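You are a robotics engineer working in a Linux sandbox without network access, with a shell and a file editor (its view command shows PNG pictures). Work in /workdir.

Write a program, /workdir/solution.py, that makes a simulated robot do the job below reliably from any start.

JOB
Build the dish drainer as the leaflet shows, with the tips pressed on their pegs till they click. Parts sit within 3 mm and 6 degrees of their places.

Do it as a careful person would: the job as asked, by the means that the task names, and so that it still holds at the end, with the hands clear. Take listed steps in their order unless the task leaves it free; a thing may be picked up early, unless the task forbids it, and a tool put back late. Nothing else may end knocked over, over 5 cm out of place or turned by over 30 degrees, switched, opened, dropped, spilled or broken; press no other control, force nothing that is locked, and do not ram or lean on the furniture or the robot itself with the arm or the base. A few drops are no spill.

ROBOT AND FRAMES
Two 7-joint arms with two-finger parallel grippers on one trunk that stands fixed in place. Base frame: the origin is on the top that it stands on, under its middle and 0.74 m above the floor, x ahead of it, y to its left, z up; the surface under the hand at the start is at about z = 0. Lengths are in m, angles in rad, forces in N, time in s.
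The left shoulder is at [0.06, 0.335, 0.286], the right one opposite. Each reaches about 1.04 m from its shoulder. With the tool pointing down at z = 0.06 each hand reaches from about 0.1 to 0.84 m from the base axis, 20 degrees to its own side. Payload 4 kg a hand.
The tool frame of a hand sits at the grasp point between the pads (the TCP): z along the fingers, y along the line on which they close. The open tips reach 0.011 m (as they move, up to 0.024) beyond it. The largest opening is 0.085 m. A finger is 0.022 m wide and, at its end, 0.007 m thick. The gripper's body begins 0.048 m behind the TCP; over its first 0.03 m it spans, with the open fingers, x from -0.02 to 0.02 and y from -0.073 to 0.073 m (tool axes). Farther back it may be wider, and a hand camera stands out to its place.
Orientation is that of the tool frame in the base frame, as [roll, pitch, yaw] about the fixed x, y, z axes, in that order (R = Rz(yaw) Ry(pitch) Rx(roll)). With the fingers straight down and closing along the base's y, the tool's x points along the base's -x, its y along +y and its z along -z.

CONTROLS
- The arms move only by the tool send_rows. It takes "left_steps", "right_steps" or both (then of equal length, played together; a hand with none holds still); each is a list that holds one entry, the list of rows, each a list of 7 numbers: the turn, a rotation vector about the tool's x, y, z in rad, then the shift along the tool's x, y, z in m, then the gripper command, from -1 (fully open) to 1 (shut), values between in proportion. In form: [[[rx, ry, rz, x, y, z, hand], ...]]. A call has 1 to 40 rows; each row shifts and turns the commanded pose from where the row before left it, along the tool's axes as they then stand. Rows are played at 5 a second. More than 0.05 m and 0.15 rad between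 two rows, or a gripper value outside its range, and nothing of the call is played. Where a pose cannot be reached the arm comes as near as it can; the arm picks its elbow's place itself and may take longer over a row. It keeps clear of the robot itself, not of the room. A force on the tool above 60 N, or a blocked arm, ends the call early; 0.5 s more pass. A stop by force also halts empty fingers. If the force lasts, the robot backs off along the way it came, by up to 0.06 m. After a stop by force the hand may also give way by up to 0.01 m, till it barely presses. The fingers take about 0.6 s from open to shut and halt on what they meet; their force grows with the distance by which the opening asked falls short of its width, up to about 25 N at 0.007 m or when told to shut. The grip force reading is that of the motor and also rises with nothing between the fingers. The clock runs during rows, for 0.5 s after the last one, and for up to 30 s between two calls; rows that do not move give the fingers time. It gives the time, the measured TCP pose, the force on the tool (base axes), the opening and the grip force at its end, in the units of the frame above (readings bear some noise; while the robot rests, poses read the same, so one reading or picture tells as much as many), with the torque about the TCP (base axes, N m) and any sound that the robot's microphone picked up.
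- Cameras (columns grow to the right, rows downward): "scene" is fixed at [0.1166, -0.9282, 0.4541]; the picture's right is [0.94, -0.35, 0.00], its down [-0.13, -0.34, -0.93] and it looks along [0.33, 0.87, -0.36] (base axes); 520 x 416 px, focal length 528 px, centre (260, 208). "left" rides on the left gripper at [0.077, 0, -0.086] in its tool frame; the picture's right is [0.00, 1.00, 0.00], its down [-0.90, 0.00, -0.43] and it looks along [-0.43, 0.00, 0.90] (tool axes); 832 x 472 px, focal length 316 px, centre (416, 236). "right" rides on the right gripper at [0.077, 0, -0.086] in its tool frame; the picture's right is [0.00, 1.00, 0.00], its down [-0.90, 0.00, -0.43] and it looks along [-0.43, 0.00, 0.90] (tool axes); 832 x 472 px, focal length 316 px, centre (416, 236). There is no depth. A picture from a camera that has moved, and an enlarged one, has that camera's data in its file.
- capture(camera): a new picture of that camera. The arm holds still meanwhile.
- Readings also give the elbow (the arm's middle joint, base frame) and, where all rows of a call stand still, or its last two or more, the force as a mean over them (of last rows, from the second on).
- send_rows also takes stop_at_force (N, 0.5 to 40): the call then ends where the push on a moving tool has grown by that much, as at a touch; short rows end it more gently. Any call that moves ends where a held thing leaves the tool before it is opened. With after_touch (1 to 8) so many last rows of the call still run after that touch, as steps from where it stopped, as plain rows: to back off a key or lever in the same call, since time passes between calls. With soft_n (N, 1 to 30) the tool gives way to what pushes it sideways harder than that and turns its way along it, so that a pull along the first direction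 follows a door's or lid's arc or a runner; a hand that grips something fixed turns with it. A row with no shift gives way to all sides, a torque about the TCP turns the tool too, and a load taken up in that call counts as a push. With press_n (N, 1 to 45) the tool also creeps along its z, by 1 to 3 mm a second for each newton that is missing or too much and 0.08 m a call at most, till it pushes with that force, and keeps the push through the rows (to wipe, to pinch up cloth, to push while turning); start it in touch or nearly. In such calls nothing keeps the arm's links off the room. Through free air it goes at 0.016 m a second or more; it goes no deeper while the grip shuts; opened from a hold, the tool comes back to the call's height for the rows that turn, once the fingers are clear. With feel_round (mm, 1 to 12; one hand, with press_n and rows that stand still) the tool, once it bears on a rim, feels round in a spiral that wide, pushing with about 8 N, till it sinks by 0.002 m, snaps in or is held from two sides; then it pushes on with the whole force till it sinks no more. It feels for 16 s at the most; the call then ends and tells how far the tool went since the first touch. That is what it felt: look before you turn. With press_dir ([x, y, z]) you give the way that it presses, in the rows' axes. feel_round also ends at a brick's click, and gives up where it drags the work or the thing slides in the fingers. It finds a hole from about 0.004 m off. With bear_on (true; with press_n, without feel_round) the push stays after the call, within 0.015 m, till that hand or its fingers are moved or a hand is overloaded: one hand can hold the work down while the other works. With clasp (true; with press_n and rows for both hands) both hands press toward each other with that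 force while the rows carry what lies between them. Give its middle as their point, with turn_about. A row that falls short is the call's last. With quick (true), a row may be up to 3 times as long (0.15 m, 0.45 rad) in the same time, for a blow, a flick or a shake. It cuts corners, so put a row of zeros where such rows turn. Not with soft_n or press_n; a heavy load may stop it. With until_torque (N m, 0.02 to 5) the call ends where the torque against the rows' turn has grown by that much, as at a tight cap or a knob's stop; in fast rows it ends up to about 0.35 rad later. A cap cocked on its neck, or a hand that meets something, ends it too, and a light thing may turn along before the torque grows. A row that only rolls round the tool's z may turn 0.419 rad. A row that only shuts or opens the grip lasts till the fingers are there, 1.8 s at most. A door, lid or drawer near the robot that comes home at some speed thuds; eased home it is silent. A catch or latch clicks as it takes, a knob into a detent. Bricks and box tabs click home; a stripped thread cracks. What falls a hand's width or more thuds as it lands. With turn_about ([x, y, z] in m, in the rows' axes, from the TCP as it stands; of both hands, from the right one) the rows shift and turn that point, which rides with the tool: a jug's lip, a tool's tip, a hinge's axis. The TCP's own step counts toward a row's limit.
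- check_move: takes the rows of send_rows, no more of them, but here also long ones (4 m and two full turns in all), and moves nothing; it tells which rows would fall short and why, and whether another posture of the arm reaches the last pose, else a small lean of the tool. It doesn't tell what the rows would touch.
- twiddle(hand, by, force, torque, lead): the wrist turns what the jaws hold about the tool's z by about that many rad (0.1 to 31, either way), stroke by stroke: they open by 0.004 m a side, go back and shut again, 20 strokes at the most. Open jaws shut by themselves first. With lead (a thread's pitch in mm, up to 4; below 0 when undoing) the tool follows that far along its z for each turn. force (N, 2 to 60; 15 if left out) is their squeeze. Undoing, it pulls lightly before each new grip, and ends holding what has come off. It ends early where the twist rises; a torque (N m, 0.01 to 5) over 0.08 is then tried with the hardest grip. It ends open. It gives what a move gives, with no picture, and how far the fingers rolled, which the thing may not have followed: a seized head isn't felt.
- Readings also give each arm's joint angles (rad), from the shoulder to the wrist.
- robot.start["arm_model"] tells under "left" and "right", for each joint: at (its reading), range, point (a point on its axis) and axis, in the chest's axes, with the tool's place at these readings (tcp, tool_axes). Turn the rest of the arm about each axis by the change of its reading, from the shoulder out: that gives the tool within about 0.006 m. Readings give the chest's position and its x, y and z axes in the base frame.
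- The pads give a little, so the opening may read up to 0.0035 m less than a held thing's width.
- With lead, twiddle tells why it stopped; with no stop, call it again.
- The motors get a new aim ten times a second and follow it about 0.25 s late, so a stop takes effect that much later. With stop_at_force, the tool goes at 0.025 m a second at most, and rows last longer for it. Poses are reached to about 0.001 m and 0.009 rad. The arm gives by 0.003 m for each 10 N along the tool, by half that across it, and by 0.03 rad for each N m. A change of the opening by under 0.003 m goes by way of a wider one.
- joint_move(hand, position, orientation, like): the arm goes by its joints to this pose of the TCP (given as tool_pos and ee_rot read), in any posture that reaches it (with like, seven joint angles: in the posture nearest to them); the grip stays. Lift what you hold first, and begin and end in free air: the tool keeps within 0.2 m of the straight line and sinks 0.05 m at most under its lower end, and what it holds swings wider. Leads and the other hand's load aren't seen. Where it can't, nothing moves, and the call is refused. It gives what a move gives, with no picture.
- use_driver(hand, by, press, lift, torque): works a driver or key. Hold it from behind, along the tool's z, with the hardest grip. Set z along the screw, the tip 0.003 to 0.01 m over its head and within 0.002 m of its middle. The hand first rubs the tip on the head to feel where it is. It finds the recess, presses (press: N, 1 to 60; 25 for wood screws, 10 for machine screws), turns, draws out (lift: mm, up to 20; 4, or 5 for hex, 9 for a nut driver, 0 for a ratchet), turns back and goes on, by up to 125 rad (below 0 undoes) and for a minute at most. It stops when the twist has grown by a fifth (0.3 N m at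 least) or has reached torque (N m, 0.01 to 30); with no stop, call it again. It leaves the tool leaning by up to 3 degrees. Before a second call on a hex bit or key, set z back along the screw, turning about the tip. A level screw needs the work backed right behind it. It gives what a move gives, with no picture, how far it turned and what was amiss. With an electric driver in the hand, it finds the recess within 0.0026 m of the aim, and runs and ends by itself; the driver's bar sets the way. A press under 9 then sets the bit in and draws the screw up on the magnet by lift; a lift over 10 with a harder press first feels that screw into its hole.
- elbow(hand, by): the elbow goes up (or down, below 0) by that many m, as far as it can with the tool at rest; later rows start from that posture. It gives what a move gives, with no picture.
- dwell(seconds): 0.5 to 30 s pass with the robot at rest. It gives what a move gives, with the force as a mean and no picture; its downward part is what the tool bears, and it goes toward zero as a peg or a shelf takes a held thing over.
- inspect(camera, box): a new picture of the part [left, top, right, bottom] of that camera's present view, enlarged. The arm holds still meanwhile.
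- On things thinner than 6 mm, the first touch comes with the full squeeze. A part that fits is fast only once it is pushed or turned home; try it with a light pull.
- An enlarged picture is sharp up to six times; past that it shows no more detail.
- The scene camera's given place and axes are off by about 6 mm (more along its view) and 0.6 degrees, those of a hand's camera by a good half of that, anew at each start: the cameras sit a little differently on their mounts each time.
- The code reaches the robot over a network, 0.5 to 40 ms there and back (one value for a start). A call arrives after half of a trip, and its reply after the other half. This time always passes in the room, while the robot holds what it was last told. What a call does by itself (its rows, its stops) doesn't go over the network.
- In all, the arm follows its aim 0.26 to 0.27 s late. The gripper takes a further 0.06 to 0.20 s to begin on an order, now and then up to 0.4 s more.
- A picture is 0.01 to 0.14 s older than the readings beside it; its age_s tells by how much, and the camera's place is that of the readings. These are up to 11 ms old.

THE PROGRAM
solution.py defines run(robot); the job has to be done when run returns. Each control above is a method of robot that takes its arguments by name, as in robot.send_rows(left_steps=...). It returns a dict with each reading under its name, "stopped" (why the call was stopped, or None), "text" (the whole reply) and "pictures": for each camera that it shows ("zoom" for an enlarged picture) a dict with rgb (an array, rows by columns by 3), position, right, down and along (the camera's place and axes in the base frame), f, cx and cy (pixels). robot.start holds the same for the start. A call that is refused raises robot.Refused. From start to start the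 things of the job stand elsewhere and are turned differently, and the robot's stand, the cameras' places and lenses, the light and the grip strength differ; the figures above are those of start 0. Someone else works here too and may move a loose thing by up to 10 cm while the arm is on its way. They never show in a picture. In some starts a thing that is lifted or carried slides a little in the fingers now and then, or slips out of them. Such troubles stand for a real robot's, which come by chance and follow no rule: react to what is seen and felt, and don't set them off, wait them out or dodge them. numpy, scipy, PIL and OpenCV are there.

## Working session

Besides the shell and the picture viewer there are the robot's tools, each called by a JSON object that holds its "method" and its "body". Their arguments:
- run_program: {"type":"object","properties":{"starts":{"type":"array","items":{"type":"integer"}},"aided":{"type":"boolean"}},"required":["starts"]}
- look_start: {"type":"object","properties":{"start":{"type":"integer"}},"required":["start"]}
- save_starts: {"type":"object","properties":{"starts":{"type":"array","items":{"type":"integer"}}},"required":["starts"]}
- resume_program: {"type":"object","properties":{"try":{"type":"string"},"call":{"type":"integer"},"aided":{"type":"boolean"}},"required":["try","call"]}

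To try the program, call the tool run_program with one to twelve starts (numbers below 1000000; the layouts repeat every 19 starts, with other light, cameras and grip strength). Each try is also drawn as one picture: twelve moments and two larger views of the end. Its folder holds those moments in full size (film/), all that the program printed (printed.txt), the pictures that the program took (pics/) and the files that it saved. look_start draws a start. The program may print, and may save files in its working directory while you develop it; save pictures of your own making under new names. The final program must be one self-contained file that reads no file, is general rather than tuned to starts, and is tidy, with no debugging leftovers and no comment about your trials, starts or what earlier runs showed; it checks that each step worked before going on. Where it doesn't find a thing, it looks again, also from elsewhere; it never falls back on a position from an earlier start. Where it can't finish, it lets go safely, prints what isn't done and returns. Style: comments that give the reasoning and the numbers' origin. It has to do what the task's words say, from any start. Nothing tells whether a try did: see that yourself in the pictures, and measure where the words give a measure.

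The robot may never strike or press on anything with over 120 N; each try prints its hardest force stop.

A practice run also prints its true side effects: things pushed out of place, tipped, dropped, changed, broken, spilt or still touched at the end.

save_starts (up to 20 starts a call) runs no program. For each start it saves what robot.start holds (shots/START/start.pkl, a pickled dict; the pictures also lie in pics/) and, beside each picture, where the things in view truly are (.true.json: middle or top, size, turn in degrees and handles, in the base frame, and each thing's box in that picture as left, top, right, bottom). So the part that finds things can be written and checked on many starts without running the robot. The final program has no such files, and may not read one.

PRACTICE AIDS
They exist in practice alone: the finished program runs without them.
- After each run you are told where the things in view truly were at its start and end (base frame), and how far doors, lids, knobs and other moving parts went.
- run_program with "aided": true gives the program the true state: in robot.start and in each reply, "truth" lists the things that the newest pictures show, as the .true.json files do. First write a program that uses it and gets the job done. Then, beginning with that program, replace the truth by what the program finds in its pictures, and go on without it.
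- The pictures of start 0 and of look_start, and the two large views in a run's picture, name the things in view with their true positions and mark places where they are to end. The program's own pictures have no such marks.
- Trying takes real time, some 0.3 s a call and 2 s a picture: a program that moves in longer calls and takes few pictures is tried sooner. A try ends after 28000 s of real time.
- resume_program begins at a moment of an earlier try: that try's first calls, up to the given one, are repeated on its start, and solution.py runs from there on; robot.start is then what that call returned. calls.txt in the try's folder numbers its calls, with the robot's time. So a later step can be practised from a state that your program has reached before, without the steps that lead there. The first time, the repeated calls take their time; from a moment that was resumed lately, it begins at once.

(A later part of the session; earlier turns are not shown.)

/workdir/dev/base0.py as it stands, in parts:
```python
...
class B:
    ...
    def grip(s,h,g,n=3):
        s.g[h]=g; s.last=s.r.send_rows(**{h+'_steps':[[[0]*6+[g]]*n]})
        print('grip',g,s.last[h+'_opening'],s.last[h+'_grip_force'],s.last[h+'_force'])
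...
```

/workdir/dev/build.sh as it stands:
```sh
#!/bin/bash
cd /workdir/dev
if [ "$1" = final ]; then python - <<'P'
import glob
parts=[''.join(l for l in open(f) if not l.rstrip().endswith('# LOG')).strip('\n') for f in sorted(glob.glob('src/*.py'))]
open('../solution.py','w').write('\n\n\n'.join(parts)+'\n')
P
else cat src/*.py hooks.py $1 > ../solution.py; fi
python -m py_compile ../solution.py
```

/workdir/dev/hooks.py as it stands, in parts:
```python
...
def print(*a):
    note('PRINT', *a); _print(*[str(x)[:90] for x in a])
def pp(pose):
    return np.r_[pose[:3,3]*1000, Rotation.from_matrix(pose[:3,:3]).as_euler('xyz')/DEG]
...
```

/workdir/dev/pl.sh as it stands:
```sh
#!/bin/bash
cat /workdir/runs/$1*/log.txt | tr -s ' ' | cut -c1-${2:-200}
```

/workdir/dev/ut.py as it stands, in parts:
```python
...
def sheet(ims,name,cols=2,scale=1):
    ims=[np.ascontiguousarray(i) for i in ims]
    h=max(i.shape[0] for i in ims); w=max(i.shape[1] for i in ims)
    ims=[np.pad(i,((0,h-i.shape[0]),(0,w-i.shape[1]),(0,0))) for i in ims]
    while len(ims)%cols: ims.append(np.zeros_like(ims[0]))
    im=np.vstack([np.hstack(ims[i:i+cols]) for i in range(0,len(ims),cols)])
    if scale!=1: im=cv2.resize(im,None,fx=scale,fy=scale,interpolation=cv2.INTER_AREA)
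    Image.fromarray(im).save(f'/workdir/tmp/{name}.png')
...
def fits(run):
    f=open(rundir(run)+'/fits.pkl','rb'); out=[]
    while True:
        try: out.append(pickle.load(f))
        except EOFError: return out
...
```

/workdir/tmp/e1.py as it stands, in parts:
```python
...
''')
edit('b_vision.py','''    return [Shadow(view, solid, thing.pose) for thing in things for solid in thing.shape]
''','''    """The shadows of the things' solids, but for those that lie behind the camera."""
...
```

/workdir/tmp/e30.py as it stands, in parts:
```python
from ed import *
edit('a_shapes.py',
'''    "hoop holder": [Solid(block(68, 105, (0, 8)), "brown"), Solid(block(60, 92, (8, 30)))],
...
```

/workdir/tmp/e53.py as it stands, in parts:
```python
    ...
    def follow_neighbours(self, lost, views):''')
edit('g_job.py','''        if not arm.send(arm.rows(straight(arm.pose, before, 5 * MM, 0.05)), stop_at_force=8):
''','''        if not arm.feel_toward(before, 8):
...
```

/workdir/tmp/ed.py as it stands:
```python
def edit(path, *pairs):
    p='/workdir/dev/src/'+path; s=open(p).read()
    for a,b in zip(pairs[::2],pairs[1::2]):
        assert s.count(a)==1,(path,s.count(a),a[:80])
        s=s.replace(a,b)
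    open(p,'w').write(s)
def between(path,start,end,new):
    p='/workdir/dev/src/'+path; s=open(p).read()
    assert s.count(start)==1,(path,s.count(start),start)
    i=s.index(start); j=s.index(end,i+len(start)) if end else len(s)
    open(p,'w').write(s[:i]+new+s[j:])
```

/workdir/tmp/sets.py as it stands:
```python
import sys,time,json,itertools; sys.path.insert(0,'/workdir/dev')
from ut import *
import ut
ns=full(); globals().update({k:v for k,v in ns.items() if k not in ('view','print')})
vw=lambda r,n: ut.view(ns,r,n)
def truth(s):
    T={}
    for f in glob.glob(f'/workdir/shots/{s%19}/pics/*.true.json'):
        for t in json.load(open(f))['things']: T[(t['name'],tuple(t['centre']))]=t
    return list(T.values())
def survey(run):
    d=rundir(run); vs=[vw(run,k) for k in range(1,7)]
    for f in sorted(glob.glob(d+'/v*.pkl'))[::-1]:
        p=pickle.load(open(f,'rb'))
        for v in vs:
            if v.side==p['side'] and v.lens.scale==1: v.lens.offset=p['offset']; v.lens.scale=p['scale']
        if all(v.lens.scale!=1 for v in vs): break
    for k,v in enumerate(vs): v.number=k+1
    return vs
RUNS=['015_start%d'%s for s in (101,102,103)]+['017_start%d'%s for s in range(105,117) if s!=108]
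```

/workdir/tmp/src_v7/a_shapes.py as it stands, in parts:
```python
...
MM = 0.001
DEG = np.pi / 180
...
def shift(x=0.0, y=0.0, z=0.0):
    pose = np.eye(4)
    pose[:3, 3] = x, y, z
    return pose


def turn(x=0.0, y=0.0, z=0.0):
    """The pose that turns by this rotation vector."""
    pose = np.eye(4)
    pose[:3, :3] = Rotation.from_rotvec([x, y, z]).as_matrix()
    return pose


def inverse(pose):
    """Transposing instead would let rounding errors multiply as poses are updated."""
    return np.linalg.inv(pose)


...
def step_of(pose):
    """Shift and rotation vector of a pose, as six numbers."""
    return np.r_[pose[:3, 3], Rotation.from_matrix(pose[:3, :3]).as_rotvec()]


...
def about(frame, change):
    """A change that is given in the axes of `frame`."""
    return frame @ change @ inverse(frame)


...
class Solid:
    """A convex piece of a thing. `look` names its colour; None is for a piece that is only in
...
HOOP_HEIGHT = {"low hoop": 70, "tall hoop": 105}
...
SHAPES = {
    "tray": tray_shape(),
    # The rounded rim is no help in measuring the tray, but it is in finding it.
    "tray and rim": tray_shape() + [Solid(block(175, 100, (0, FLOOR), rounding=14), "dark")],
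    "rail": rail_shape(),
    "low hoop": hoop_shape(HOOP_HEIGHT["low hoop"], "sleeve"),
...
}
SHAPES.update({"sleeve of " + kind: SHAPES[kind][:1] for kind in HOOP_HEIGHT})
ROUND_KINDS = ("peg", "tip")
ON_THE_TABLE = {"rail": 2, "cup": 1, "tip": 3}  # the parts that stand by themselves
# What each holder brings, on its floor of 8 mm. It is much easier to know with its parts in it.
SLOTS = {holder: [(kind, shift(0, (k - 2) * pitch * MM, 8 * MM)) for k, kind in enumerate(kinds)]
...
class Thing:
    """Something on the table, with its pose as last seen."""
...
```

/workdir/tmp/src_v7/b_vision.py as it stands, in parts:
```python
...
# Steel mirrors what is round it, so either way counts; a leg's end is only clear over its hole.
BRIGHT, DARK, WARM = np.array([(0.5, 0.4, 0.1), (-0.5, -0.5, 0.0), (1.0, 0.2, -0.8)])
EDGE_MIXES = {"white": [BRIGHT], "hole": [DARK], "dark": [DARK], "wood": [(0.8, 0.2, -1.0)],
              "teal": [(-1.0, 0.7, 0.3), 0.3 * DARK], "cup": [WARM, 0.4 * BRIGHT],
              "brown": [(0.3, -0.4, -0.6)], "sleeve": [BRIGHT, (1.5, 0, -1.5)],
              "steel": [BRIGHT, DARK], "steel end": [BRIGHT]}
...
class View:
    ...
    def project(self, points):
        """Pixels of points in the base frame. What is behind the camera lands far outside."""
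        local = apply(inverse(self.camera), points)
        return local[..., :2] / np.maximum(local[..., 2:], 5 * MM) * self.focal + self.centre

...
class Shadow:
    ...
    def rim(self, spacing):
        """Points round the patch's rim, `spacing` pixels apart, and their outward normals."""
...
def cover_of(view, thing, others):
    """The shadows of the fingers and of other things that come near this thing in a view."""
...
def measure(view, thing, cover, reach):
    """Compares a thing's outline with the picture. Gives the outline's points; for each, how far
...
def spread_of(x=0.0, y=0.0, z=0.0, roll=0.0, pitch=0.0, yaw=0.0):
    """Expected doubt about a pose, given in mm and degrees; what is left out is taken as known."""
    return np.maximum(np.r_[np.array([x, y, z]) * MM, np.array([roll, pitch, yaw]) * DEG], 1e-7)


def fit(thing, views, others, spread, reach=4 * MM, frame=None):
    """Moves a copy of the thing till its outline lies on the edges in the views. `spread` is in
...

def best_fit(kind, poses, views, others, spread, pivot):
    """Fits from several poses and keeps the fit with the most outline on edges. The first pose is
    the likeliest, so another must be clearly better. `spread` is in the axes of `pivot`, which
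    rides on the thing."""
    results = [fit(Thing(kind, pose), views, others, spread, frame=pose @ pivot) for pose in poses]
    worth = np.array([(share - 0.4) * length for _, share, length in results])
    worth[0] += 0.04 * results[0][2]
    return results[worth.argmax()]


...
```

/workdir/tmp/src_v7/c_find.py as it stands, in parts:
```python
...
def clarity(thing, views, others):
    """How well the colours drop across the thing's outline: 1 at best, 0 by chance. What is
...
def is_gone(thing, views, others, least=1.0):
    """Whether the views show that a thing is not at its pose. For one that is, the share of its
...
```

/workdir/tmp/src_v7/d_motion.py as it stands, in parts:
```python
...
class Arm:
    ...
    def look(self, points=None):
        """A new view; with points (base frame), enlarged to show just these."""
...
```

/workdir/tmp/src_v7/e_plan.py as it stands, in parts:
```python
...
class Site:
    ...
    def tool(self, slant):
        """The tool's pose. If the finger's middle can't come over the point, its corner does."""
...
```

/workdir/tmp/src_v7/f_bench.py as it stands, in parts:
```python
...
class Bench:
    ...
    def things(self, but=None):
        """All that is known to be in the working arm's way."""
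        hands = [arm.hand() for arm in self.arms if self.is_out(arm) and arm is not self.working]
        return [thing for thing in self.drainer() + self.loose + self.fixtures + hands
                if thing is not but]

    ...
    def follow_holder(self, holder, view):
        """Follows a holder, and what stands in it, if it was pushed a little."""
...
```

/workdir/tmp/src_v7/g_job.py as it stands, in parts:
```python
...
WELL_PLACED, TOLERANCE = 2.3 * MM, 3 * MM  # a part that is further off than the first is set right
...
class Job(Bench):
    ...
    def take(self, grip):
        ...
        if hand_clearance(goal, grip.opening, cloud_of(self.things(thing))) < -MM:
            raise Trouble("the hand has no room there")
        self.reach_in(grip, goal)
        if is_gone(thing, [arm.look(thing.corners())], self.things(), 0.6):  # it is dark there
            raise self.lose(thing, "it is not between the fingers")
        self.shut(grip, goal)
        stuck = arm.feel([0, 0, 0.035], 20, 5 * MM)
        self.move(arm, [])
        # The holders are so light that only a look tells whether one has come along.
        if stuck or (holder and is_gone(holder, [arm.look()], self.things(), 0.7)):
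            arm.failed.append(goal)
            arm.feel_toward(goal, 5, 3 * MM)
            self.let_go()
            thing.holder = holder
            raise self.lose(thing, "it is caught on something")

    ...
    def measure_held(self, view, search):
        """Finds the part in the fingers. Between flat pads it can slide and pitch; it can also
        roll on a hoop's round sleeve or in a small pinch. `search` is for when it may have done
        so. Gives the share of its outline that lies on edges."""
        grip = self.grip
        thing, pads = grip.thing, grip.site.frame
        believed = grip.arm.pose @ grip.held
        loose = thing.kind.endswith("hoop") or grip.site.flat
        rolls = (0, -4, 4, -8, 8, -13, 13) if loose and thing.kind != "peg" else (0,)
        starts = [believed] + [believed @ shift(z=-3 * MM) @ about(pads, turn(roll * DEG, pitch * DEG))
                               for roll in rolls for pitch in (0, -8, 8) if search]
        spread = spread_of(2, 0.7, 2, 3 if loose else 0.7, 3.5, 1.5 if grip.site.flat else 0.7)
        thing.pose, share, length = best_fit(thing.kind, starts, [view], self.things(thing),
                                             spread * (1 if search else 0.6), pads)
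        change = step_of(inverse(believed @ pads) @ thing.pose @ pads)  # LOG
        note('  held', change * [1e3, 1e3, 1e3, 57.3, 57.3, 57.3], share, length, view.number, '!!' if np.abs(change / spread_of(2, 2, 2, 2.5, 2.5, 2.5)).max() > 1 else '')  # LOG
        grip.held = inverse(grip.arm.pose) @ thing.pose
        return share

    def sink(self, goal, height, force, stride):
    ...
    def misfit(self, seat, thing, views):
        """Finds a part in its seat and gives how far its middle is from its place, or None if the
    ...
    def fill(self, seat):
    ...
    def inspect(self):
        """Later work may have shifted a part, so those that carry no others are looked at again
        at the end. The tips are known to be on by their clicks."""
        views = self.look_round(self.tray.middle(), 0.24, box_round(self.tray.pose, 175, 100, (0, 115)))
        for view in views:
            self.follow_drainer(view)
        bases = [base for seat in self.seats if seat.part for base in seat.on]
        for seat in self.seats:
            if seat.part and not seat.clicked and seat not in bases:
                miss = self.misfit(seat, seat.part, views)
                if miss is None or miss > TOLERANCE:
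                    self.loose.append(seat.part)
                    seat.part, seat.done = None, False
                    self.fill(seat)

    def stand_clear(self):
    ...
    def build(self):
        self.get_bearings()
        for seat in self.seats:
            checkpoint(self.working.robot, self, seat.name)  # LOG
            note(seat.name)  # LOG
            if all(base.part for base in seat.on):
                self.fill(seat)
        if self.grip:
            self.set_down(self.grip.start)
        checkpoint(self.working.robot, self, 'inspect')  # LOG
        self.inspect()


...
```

```bash
cd /workdir/tmp; cat > e60.py <<'E'
from ed import *
edit('g_job.py',
'''        # The holders are so light that only a look tells whether one has come along.
        if stuck or (holder and is_gone(holder, [arm.look()], self.things(), 0.7)):
''','''        if holder and not stuck:
            # The holders are so light that only a look tells whether one has come along.
            view = arm.look()
            self.follow_holder(holder, view)
            stuck = is_gone(holder, [view], self.things(), 0.7)
        if stuck:
''',
'''        thing.pose, share, length = best_fit(thing.kind, starts, [view], self.things(thing),
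                                             spread * (1 if search else 0.6), pads)
''','''        model = "held divider" if thing.kind == "divider" else thing.kind
        thing.pose, share, length = best_fit(model, starts, [view], self.things(thing),
                                             spread * (1 if search else 0.6), pads)
''',
'''        """Later work may have shifted a part, so those that carry no others are looked at again
        at the end. The tips are known to be on by their clicks."""
''','''        """Later work may have shifted a part, so those that carry no others are looked at again
        and set right. The tips are known to be on by their clicks. Tells whether all was well."""
''',
'''        for seat in self.seats:
            if seat.part and not seat.clicked and seat not in bases:
                miss = self.misfit(seat, seat.part, views)
                if miss is None or miss > TOLERANCE:
                    self.loose.append(seat.part)
                    seat.part, seat.done = None, False
                    self.fill(seat)
''','''        misses = {seat: self.misfit(seat, seat.part, views) for seat in self.seats
                  if seat.part and not seat.clicked and seat not in bases}
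        amiss = [seat for seat, miss in misses.items() if miss is None or miss > WELL_PLACED]
        for seat in amiss:
            self.loose.append(seat.part)
            seat.part, seat.done = None, False
            self.fill(seat)
        return not amiss
''',
'''        self.inspect()
''','''        if not self.inspect():
            self.inspect()
''')
edit('a_shapes.py',
'''SHAPES.update({"sleeve of " + kind: SHAPES[kind][:1] for kind in HOOP_HEIGHT})
''','''SHAPES.update({"sleeve of " + kind: SHAPES[kind][:1] for kind in HOOP_HEIGHT})
# A held divider is seen edge-on, and only its colour tells its short end from the cup's rim.
SHAPES["held divider"] = [Solid(SHAPES["divider"][0].points / MM, "teal alone")]
''')
edit('b_vision.py',
'''              "teal": [(-1.0, 0.7, 0.3), 0.3 * DARK], "cup": [WARM, 0.4 * BRIGHT],
''','''              "teal": [TEAL, 0.3 * DARK], "teal alone": [TEAL], "cup": [WARM, 0.4 * BRIGHT],
''',
'''BRIGHT, DARK, WARM = np.array([(0.5, 0.4, 0.1), (-0.5, -0.5, 0.0), (1.0, 0.2, -0.8)])
''','''BRIGHT, DARK, WARM, TEAL = np.array([(0.5, 0.4, 0.1), (-0.5, -0.5, 0.0), (1.0, 0.2, -0.8),
                                     (-1.0, 0.7, 0.3)])
''')
E
python e60.py; cat ../dev/drops.py; cat > t51.py <<'E'
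from sets import *
r='023_start157'
F=[f for f in fits(r) if f['kind']=='divider']
held=None
for n in range(134,147):
    v=vw(r,n); f=[f for f in F if f['views']==[n]][0]
    oth=[Thing(*o) for o in f['others'] if o[0] not in ('robot','hand')]; pads=inverse(f['start'])@f['frame']
    if held is None: held0=held=inverse(v.tool)@f['start']
    b=v.tool@held
    starts=[b]+[b@shift(z=-3*MM)@about(pads,turn(0,p*DEG)) for p in (0,-8,8)]
    pose,s,l=best_fit('held divider',starts,[v],oth,spread_of(2,0.7,2,0.7,3.5,0.7),pads)
    held=inverse(v.tool)@pose
    print(n,pp(inverse(held0)@held).round(1),round(s,2))
E
python t51.py
```

```text
# ---- practice only: lets parts fall on purpose, to try the recovery ----
import os, traceback
_rng = np.random.default_rng()
DROP = dict(kinds=(), armed=False, done=set(), limit=2300)
_follow = Arm.follow
def follow(self, poses):
    if DROP['armed'] and len(poses) > 4:
        DROP['armed'] = False
        rows = self.rows(poses) + [STILL + [self.grip_order]] * 3
        k = int(_rng.integers(0, len(rows) - 6))
        for row in rows[k:k + 4]:
            row[6] = float(1 - 2 * (self.opening + 0.014) / FULL_OPENING)
        note('  LET FALL at row', k, 'of', len(rows))
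        return self.send(rows)
    return _follow(self, poses)
Arm.follow = follow
_place = Job.place
def place(self, seat):
    if seat.kind in DROP['kinds'] and seat.name not in DROP['done']:
        DROP['done'].add(seat.name); DROP['armed'] = True
    return _place(self, seat)
Job.place = place
_advance = Job.advance
def advance(self, seat):
    if time.time() - _t0 > DROP['limit']: raise TimeoutError
    return _advance(self, seat)
Job.advance = advance
def run(robot):
    robot = Counting(robot); job = Job(robot)
    import re; mode = MODES[int(re.findall(r'\d+', os.getcwd())[-1]) % len(MODES)]
    note('MODE', mode, os.getcwd())
    DROP['kinds'], skip = mode
    _fill = job.fill
    try:
        job.get_bearings()
        for seat in job.seats:
            if seat.kind in skip: continue
            checkpoint(robot, job, seat.name); note(seat.name)
            if all(base.part for base in seat.on): job.fill(seat)
        job.stand_clear()
    except TimeoutError: print('time limit')
    except Exception: note(traceback.format_exc()); print('CRASH')
    print('done:', *[s.name for s in job.seats if s.done])
HOOPS = ('low hoop', 'tall hoop')
MODES = [(HOOPS, ()), (('peg', 'tip'), HOOPS + ('rail',)), (('cup', 'divider'), HOOPS + ('rail',))]
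134 [ 0.3 -0.5  0.1 -0.2 -0.1 -0.2] 0.8
135 [ 0.3 -0.4  0.1  0.  -0.1 -0.6] 0.65
136 [-6.6 -0.6 -0.2 -0.2  6.2 -0.6] 0.74
137 [-6.2 -0.5 -0.2 -0.3  5.9 -0.5] 0.72
138 [-5.5 -0.7 -0.3 -0.3  5.3 -0.4] 0.69
139 [ 5.1 -0.6 -2.5 -0.3 -2.  -0.6] 0.78
140 [ 1.1 -0.6 -2.6 -0.2  0.5 -0.5] 0.72
141 [ 1.3 -0.5 -1.7 -0.3  0.8 -0.6] 0.83
142 [ 0.6 -0.5 -1.6 -0.2  1.3 -0.6] 0.68
143 [ 1.2 -0.5 -1.8 -0.2  0.8 -0.7] 0.81
144 [ 0.8 -0.6 -1.8 -0.2  1.  -0.8] 0.72
145 [ 1.1 -0.5 -1.7 -0.2  0.8 -0.8] 0.8
146 [ 0.8 -0.5 -1.5 -0.1  1.2 -0.9] 0.71
```

```bash
cd /workdir/tmp; cat > t52.py <<'E'
from sets import *
r='023_start157'
F=[f for f in fits(r) if f['kind']=='divider']
held=None; ims=[]
for n in (134,136,138):
    v=vw(r,n); f=[f for f in F if f['views']==[n]][0]
    oth=[Thing(*o) for o in f['others'] if o[0] not in ('robot','hand')]; pads=inverse(f['start'])@f['frame']
    if held is None: held=inverse(v.tool)@f['result'][0]; continue
    b=v.tool@held
    starts=[b]+[b@shift(z=-3*MM)@about(pads,turn(0,p*DEG)) for p in (0,-8,8)]
    for p in starts:
        pose,s,l=fit(Thing('held divider',p),[v],oth,spread_of(2,0.7,2,0.7,3.5,0.7),frame=p@pads)
        t=Thing('held divider',pose)
        print(n,pp(inverse(b)@pose).round(1),round(s,2),round(l,3),round(clarity(Thing('divider',pose),[v],oth),2))
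        k=2.2; M=np.float32([[k,0,100-420*k],[0,k,-90*k]])
        im=cv2.warpAffine((255*(v.rgb/255)**0.7).astype(np.uint8),M,(200,850),flags=cv2.INTER_CUBIC)
        P,w,d,found=measure(v,t,cover_of(v,t,oth),0.4*MM)
        for q,ww,ff in zip(v.project(P)@M[:,:2].T+M[:,2],w,found): cv2.circle(im,(int(q[0]),int(q[1])),1,(255,0,0) if ff and abs(ww)<0.4*MM else (255,255,0),-1)
        ims.append(im)
    print([tuple(v.rgb[y,416].astype(int)) for y in range(112,180,4)])
sheet(ims,'a',8)
E
python t52.py | sed 's/np.int64//g; s/[()]//g'
```

```text
136 [-0.  -0.2  0.1 -0.   0.  -0.1] 0.76 0.125 0.57
136 [ 0.3 -0.1 -1.3 -0.   0.6 -0.2] 0.77 0.13 0.64
136 [ 2.5 -0.3 -3.3 -0.1 -2.6  0. ] 0.67 0.126 0.5
136 [-11.5  -0.4  -2.1  -0.2   8.3   0.1] 0.66 0.144 0.43
[172, 178, 167, 222, 225, 216, 232, 231, 221, 101, 100, 86, 82, 82, 68, 74, 74, 62, 69, 70, 60, 65, 66, 56, 51, 48, 43, 37, 44, 37, 99, 126, 116, 102, 130, 117, 102, 128, 115, 87, 121, 110, 71, 111, 99, 61, 103, 92, 60, 103, 92]
138 [ 0.6 -0.1  0.1  0.  -0.3 -0.2] 0.69 0.124 0.6
138 [ 1.3 -0.1 -2.7 -0.  -0.6 -0.2] 0.67 0.128 0.48
138 [ 1.8 -0.2 -3.2 -0.1 -2.  -0.1] 0.63 0.127 0.5
138 [-11.7  -0.5  -2.3  -0.3   8.2   0.2] 0.63 0.145 0.42
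[168, 172, 161, 224, 223, 213, 227, 230, 221, 74, 74, 62, 73, 72, 62, 66, 65, 55, 58, 59, 50, 50, 50, 44, 38, 37, 33, 30, 31, 29, 33, 32, 28, 35, 34, 30, 63, 70, 63, 112, 133, 124, 102, 129, 119, 92, 123, 114, 82, 116, 106]
```

View /workdir/tmp/a.png

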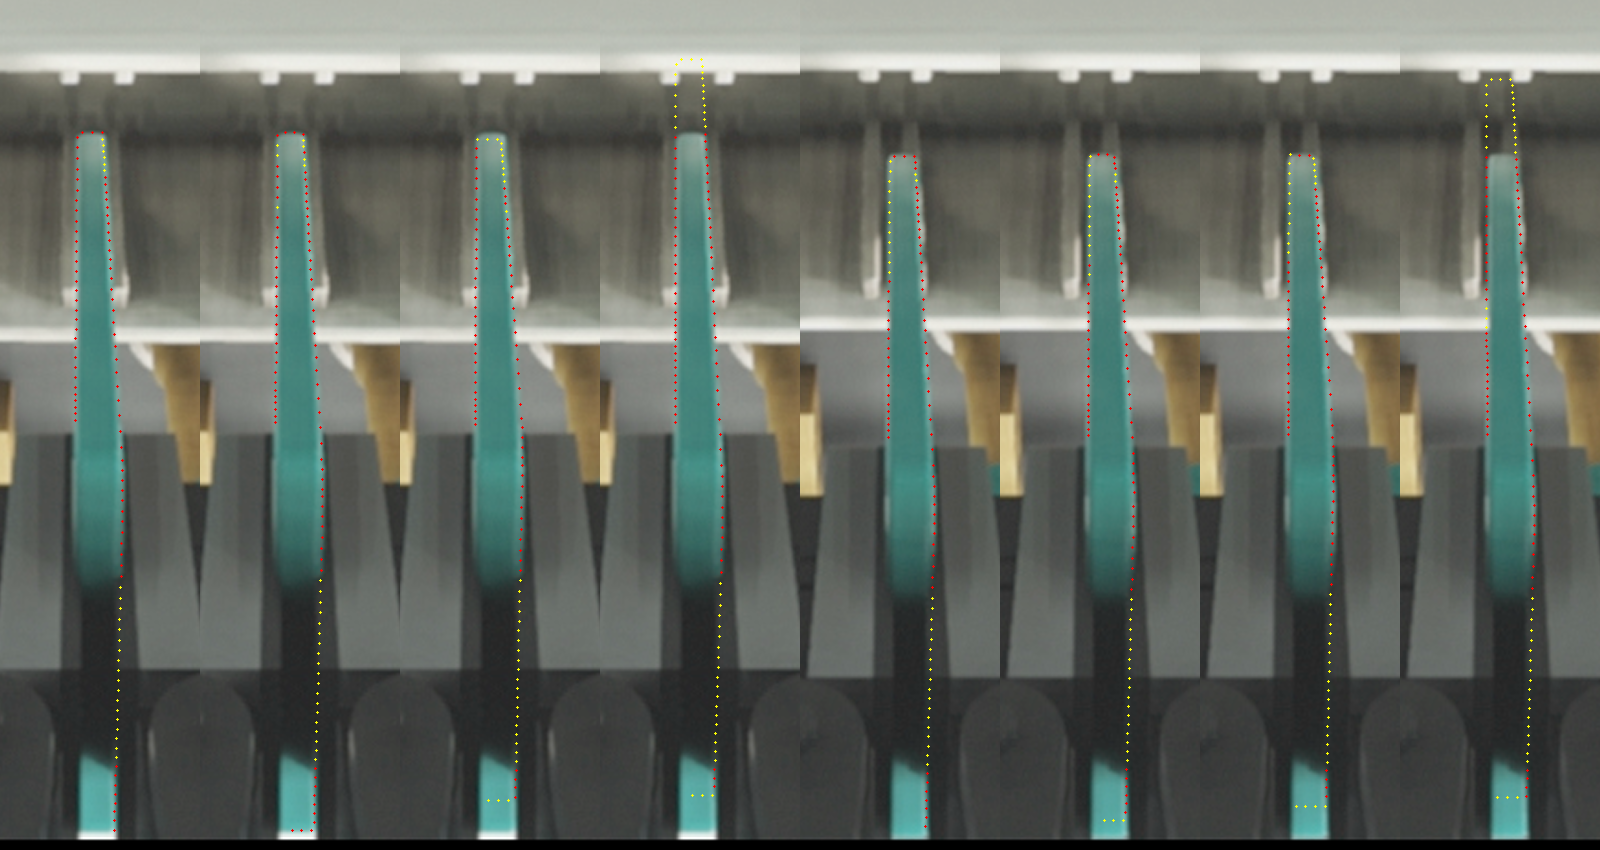

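```bash
cd /workdir/tmp; cat > t53.py <<'E'
from sets import *
from multiprocessing import Pool
PERT=((0,0),(3,0),(3,7),(0,-7),(0,4),(8,0),(0,11),(0,-11))
def one(r):
    out=[]
    F=[f for f in fits(r) if f['kind']=='divider' and len(f['views'])==1 and f['frame'] is not None and (abs(f['spread'][0]-0.002)<1e-6 or abs(f['spread'][0]-0.0012)<1e-6)]
    seen=set()
    for f in F:
        n=f['views'][0]
        if n in seen: continue
        seen.add(n)
        v=vw(r,n); oth=[Thing(*o) for o in f['others'] if o[0] not in ('robot','hand')]
        pads=inverse(f['start'])@f['frame']
        if not (n-1 in seen and n-2 in seen): held=inverse(v.tool)@f['start']
        ref=v.tool@held
        row=[]
        for reach in (8,12,16):
            for dz,dp in PERT:
                b=ref@shift(z=dz*MM)@about(pads,turn(0,dp*DEG))
                pose,s,l=fit(Thing('held divider',b),[v],oth,spread_of(2,0.7,2,0.7,3.5,0.7),reach*MM,b@pads)
                pose,s,l=fit(Thing('held divider',pose),[v],oth,spread_of(2,0.7,2,0.7,3.5,0.7),4*MM,pose@pads)
                e=step_of(inverse(ref)@pose)
                row.append([e[0]*1e3,e[2]*1e3,e[4]*57.3,s,e[1]*1e3])
        out.append((r,n,np.array(row).reshape(3,len(PERT),5)))
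    return out
if __name__=='__main__':
    runs=sorted(d.split('/')[-1] for d in glob.glob('/workdir/runs/02[23]_*') if glob.glob(d+'/fits.pkl'))
    with Pool(2) as p: res=sum(p.map(one,runs),[])
    res=[x for x in res if not ('147' in x[0] and 97<x[1]<112)]
    pickle.dump(res,open('held3.pkl','wb')); print(len(res))
    A=np.array([x[2] for x in res])
    for m in range(3):
        print('mode',m,'share',A[:,m,0,3].mean().round(2),'foot x >2mm:',(np.abs(A[:,m,:,0])>2).sum(0),'pitch>3:',(np.abs(A[:,m,:,2])>3).sum(0),'z>2',(np.abs(A[:,m,:,1])>2).sum(0),'y>1',(np.abs(A[:,m,:,4])>1).sum(0))
    for r,n,a in res:
        if np.abs(a[1,0,:3]).max()>2: print(r,n,a[:,0].round(1).tolist())
E
time python t53.py
```

```text
114
mode 0 share 0.81 foot x >2mm: [ 1  0 29 20 11 86 68 61] pitch>3: [ 0  0 26 20  8  0 67 61] z>2 [  2  85  87   3   1 114   6   4] y>1 [2 2 3 2 1 2 5 3]
mode 1 share 0.8 foot x >2mm: [ 1  1 10  4  3 79 45 32] pitch>3: [ 0  0  8  4  2  0 43 32] z>2 [  2  78  81   4   3 114   7   5] y>1 [1 2 2 1 1 1 3 2]
mode 2 share 0.8 foot x >2mm: [ 1  2  5  2  1 80 18  8] pitch>3: [ 0  1  3  2  0  0 18  8] z>2 [  3  71  77   4   2 114   4   6] y>1 [1 1 1 1 1 1 1 2]
022_start149 101 [[1.3, -2.7, -1.0, 1.0, 0.0], [1.3, -2.7, -1.0, 1.0, 0.0], [1.3, -2.8, -0.9, 1.0, 0.0]]
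022_start149 103 [[1.2, -2.7, -1.0, 0.9, -0.1], [1.2, -2.8, -0.9, 0.9, -0.1], [1.3, -2.9, -0.8, 0.9, -0.1]]
023_start157 127 [[2.1, -0.4, -1.4, 0.8, -0.7], [2.1, -0.4, -1.3, 0.8, -0.7], [2.1, -0.4, -1.3, 0.8, -0.7]]
real	0m56.375s
user	1m48.987s
sys	0m0.164s
```

```bash
cd /workdir/tmp; cat > e61.py <<'E'
from ed import *
between('g_job.py','''        loose = thing.kind.endswith("hoop") or grip.site.flat
''','''        change = step_of(inverse(believed @ pads)''','''        loose = thing.kind.endswith("hoop") or grip.site.flat
        rolls = (0, -4, 4, -8, 8, -13, 13) if loose and thing.kind != "peg" else (0,)
        model, pitches, reach = thing.kind, (0, -8, 8), 4 * MM
        if thing.kind == "divider" and not loose:
            # Only its short end tells its pitch: too little to rank guesses, so it is sought widely.
            model, pitches, reach = "divider edge-on", (0,), (16 if search else 4) * MM
        starts = [believed] + [believed @ shift(z=-3 * MM) @ about(pads, turn(roll * DEG, pitch * DEG))
                               for roll in rolls for pitch in pitches if search]
        spread = spread_of(2, 0.7, 2, 3 if loose else 0.7, 3.5, 1.5 if grip.site.flat else 0.7)
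        thing.pose, share, length = best_fit(model, starts, [view], self.things(thing),
                                             spread * (1 if search else 0.6), pads, reach)
''')
edit('a_shapes.py','''# A held divider is seen edge-on, and only its colour tells its short end from the cup's rim.
SHAPES["held divider"]''','''# Seen edge-on, a divider's end is easily mixed up with the cup's rim unless only colour counts.
SHAPES["divider edge-on"]''')
edit('b_vision.py','def best_fit(kind, poses, views, others, spread, pivot):','def best_fit(kind, poses, views, others, spread, pivot, reach=4 * MM):',
'results = [fit(Thing(kind, pose), views, others, spread, frame=pose @ pivot) for pose in poses]','results = [fit(Thing(kind, pose), views, others, spread, reach, pose @ pivot) for pose in poses]')
E
python e61.py; cat > t51.py <<'E'
from sets import *
for r,ns_ in (('023_start157',range(134,147)),('022_start149',range(98,108)),('021_start137',range(75,85)),('022_start142',range(80,100))):
  F=[f for f in fits(r) if f['kind']=='divider' and abs(f['spread'][1]-0.0007)<3e-4]
  held=None
  for n in ns_:
    f=[f for f in F if f['views']==[n]]
    if not f: held=None; continue
    f=f[0]; v=vw(r,n)
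    oth=[Thing(*o) for o in f['others'] if o[0] not in ('robot','hand')]; pads=inverse(f['start'])@f['frame']
    if held is None: held0=held=inverse(v.tool)@f['start']
    b=v.tool@held
    starts=[b,b@shift(z=-3*MM)]
    pose,s,l=best_fit('divider edge-on',starts,[v],oth,spread_of(2,0.7,2,0.7,3.5,0.7),pads,16*MM)
    held=inverse(v.tool)@pose
    print(r[-3:],n,pp(inverse(held0)@held).round(1),round(s,2))
E
python t51.py
```

```text
157 134 [ 0.3 -0.4  0.1 -0.1 -0.1 -0.3] 0.8
157 135 [ 0.2 -0.7  0.2 -0.2 -0.2 -0.5] 0.79
157 136 [-0.2 -0.6  1.  -0.2  0.1 -0.5] 0.81
157 137 [ 0.6 -0.5  0.3 -0.1 -0.7 -0.7] 0.8
157 138 [ 0.5 -0.7  0.7 -0.2 -0.7 -0.5] 0.75
157 139 [ 0.4 -0.5  0.9 -0.2 -0.4 -0.7] 0.79
157 140 [-0.  -0.6  1.5 -0.1 -0.2 -0.6] 0.72
157 141 [ 0.6 -0.5  0.8 -0.2 -0.9 -0.5] 0.82
157 142 [ 0.  -0.7  1.3 -0.2 -0.5 -0.5] 0.81
157 143 [ 0.6 -0.5  0.7 -0.1 -1.  -0.6] 0.8
157 144 [ 0.3 -0.7  1.2 -0.2 -0.8 -0.7] 0.69
157 145 [ 0.4 -0.6  0.9 -0.2 -1.  -0.7] 0.8
157 146 [-0.  -0.7  1.8 -0.1 -0.4 -0.6] 0.74
149 100 [ 0.4  0.3 -3.3  0.1 -0.1  0.5] 0.87
149 101 [ 0.7  0.4 -3.8  0.2 -0.1  0.4] 0.97
149 102 [ 0.6  0.3 -3.8  0.1  0.2  0.6] 0.85
149 103 [ 0.8  0.3 -4.4  0.1  0.3  0.5] 0.92
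137 75 [-0.9 -0.2 -0.1 -0.   0.6  0.1] 0.82
137 76 [-0.1 -0.1 -2.4  0.  -1.  -0. ] 0.83
137 77 [-0.3 -0.2 -2.3  0.  -0.6 -0.1] 0.82
137 78 [-0.4 -0.2 -2.1  0.  -0.3 -0.2] 0.82
137 79 [-0.3 -0.2 -1.9 -0.  -0.1 -0.1] 0.83
137 80 [-0.1 -0.2 -2.9  0.  -0.7 -0.2] 0.82
137 81 [-0.2 -0.3 -2.7 -0.  -0.4 -0.1] 0.82
137 82 [-0.2 -0.3 -2.4 -0.  -0.3 -0.3] 0.82
137 83 [-0.7 -0.2 -2.2 -0.   0.1 -0.1] 0.82
137 84 [-0.9 -0.2 -1.7 -0.   0.3 -0.2] 0.83
142 86 [ 1.  -0.5  0.   0.  -0.7  0.4] 0.81
142 87 [ 0.4 -0.6  0.9 -0.1 -0.8  0.4] 0.8
142 91 [ 0.9 -0.9  0.3 -0.  -0.8  0.5] 0.81
142 92 [ 0.1 -0.9  1.3 -0.1 -0.7  0.6] 0.81
```

```bash
cd /workdir; for s in 022_start144 023_start163; do dev/pl.sh $s 110 | awk '/^hoop 5/{p=1} /^peg 1/{p=0} p' | grep -v 'there?\|drainer\|base' ; done; dev/pl.sh 022_start149 110 | awk '/^divider 2/{p=1} p' | grep -v 'there?' | head -40
```

```text
hoop 5
 grip left cost 0.47 site [ 0. 0. 70.] 24.0 0.0 [ 369.6 226.98 87.92 -179.19 0. -89.63] [ 414.3 -83.54 88.46 -
 pre-pick [ 0.01 0.46 0.04 0.4 -0. 0.12]
 closed 12.0 33.5 [-0.3 -0.3 0.8] [ 0.51 0.81 -1.26]
 held [-0.84 0.26 1.26 0.36 1.11 -0.08] 0.7 0.25 47 
 held [ 0.07 -0.11 0.36 0.19 0.56 0.08] 0.74 0.25 48 
 sink 17 3 -> [ 0.05 -0.51 24.48] [0.7 0. 0.4]
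 on the rim !!
 sink 17 6 -> [ 1.21 -1.3 22.18] [ 0.4 -0.2 0. ]
 again !!
 held [-0.19 0.05 0.15 1.5 1.78 -0.12] 0.68 0.25 49 
 held [-0.12 -0.04 -0.2 0.02 0.41 0.03] 0.78 0.25 50 
 sink 17 3 -> [-0.3 -0.26 24.27] [-0.6 -0.1 -0.4]
 on the rim !!
 sink 17 6 -> [ 2.03 -1.57 22.37] [ 2.7 -0.2 6.5]
 again !!
 held [-0.01 -0.07 0.64 1.29 1.69 -0.05] 0.74 0.25 51 
 held [ 0.08 0.3 0.42 -0.02 -0.66 -0.06] 0.76 0.26 52 
 sink 17 3 -> [ 0.13 -0.14 22.51] [-1.1 -1. 0.9]
 on the rim !!
 sink 17 6 -> [ 0.23 0.31 22.61] [-1. 0.1 0.8]
 again !!
 held [-0.1 -0.09 -0.5 0.22 0.83 0.05] 0.79 0.25 53 
 held [ 0.19 -0.11 0.52 -0.09 -0.73 0.04] 0.76 0.25 54 
 sink 17 3 -> [-0.59 -0.96 16.83] [-0.5 0.2 -0.1]
 sink 3 5 -> [-0.14 -0.76 2.93] [-1.8 -0.3 -0.3]
 sink -2 2.5 -> [ 0.36 -1.54 1.33] [-1.6 -0.4 0.8]
 placed hoop 5 [0.6 0.38 0.32 0.27 0.3 0.68] miss 0.8 0.92 0.27 
CHECKPOINT 254 peg 1 real 580
hoop 5
 grip left cost 0.48 site [ 0. 0. 70.] 24.0 0.0 [ 370.04 226.58 87.78 -179.12 -0. -89.19] [ 414.39 -84.07 87.5
 holder [-1.16 0.19 -0.01] 0.85 0.43 
 pre-pick [-0.73 1.32 0.06 0.93 0. -0.13]
 closed 12.1 37.0 [-0.8 -0.4 0.6] [-0.71 0.05 -0.23]
 held [ 0.42 -0.13 0.28 -0.64 1.63 -0.11] 0.66 0.25 57 
 held [ 0.36 -0.15 0.36 0.25 0.23 0.22] 0.72 0.25 58 
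 sink 17 3 -> [ 0.07 -0.21 24.18] [-0.5 -0.6 1.1]
 on the rim !!
 sink 17 6 -> [ 1.22 -0.61 23.28] [ 0.4 0.5 -0.9]
 again !! None
 held [-0.37 0.17 0.31 0.76 1.44 -0.17] 0.74 0.25 59 
 held [ 0.24 -0.03 0.18 0.13 -0.21 0.12] 0.67 0.25 60 
 held [0.04 0.04 0.03 0.07 0.05 0.08] 0.66 0.25 60 
 sink 17 3 -> [ 0.2 -0.28 24.93] [ 0.2 -0.1 0.7]
 on the rim !!
 sink 17 6 -> [ 0.92 -0.94 23.63] [-1. -0.2 0.2]
 again !! None
 held [-0.25 -0.04 -0.3 0.91 1.58 -0.17] 0.73 0.25 61 
 held [ 0.14 0.16 0.31 0.03 -0.42 0.09] 0.74 0.25 62 
 sink 17 3 -> [-0.66 0.99 16.66] [ 0.5 0.4 -0.5]
 sink 3 5 -> [-0.56 -0.21 3.06] [ 0. 0.4 -0.8]
 sink -2 2.5 -> [-0.81 0.08 2.56] [-0.4 -0.4 0.3]
 stuck !!
 sink 3 5 -> [-0.9 -0.18 2.15] [ 0.4 -0.1 2.5]
 sink -2 2.5 -> [-1. -0.5 1.85] [-0.4 1.2 1.6]
 placed hoop 5 [-0.11 0.13 0.27 0.15 -0.24 0.76] miss 0.33 0.95 0.28 
CHECKPOINT 262 peg 1 real 528
divider 2
 grip right cost 0.21 site [ 0. 0. 80.] 16.0 0.0 [ 503.61 -111.59 97.64 -179.02 0. 87.12] [435.95 -6.14 101.07
 pre-pick [-1.02 -6.29 -0.07 -2.83 0. 0.46]
 closed 3.9 33.7 [ 0.1 -0.5 0.1] [ 1.6 -1.25 0.4 ]
 held [-0.27 0.34 -0.27 0.09 0.27 0.38] 0.73 0.12 100 
 drainer [-0.02 0.25 0.15] 0.45 1.76 
 held [-0.03 0.03 -0.04 -0.05 -0.14 -0.03] 0.76 0.13 101 
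 base cup [ 1.44 0.19 359.57] 0.7 0.85
 sink 72 3 -> [-1.22 -0.92 71.69] [ 0.1 0.5 -0.8]
 sink 3 5 -> [-0.43 -0.56 3.8 ] [-0.3 1. 1. ]
 sink -2 2.5 -> [-0.43 -0.54 3.8 ] [1. 0.6 0.7]
 stuck !!
 sink 3 5 -> [-0.53 -0.12 3.7 ] [-0.4 -1.1 3.7]
 sink -2 2.5 -> [-0.72 -0.41 3.79] [0.4 0.5 1.7]
 stuck !!
 sink 3 5 -> [-0.53 -0.16 3.6 ] [ 0. -0.3 3. ]
 sink -2 2.5 -> [-0.42 -0.32 3.69] [-0.5 -0.4 0.4]
 stuck !!
 again !!
 held [ 0.26 0.12 -3.17 0.02 -0.48 0.12] 0.84 0.11 102 !!
 drainer [-0.16 -0.36 0.11] 0.54 1.74 
 held [ 0.06 -0.35 0.04 -0.04 -0.19 -0.11] 0.91 0.12 103 
 base cup [-0.15 -0.19 -0.09] 0.76 0.84
 sink 72 3 -> [ 0.01 -0.12 71.27] [-0.7 -0.4 0.1]
 sink 3 5 -> [-0.4 0.29 4.87] [-0.1 -0.7 -0.1]
 stuck !!
 sink 3 5 -> [-0.4 0.59 0.27] [-1.9 0.1 4.7]
 sink -2 2.5 -> [-0.58 0.69 0.37] [-0.2 -0.2 1. ]
 placed divider 2 [-0.32 -3.7 -0.1 -1.48 -0.34 -0.47] miss 2.57 0.99 0.11 !!
 correcting right 0.14 0.02
 closed 3.9 34.0 [-0.6 -0.8 -0.1] [-1.26 -0.14 -0.64]
 sink 3 5 -> [-0.31 0.31 1.87] [-1.6 0.7 0.6]
 sink -2 2.5 -> [ 0.09 -0.09 -0.03] [-1.4 -0.1 -0.1]
 placed divider 2 [-0.38 -2.87 -0.15 -1.66 -0.44 0.18] miss 1.72 0.98 0.1 
CHECKPOINT 539 inspect real 1149
 by joints !! [-1.44 1. -1.98 1.52 0.53 1.78 1.12]
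 drainer [ 0.39 0.61 -0.46] 0.67 3.83 
 drainer [-0.11 0.34 0.04] 0.68 3.82 
 drainer [-0.32 0.11 -0.13] 0.65 3.27 
 placed hoop 4 [-0.51 0.39 0.2 0.26 -0. 0.14] miss 0.55 0.9 0.89 
```

```bash
cd /workdir; dev/build.sh drops.py
```

```text
(no output)
```

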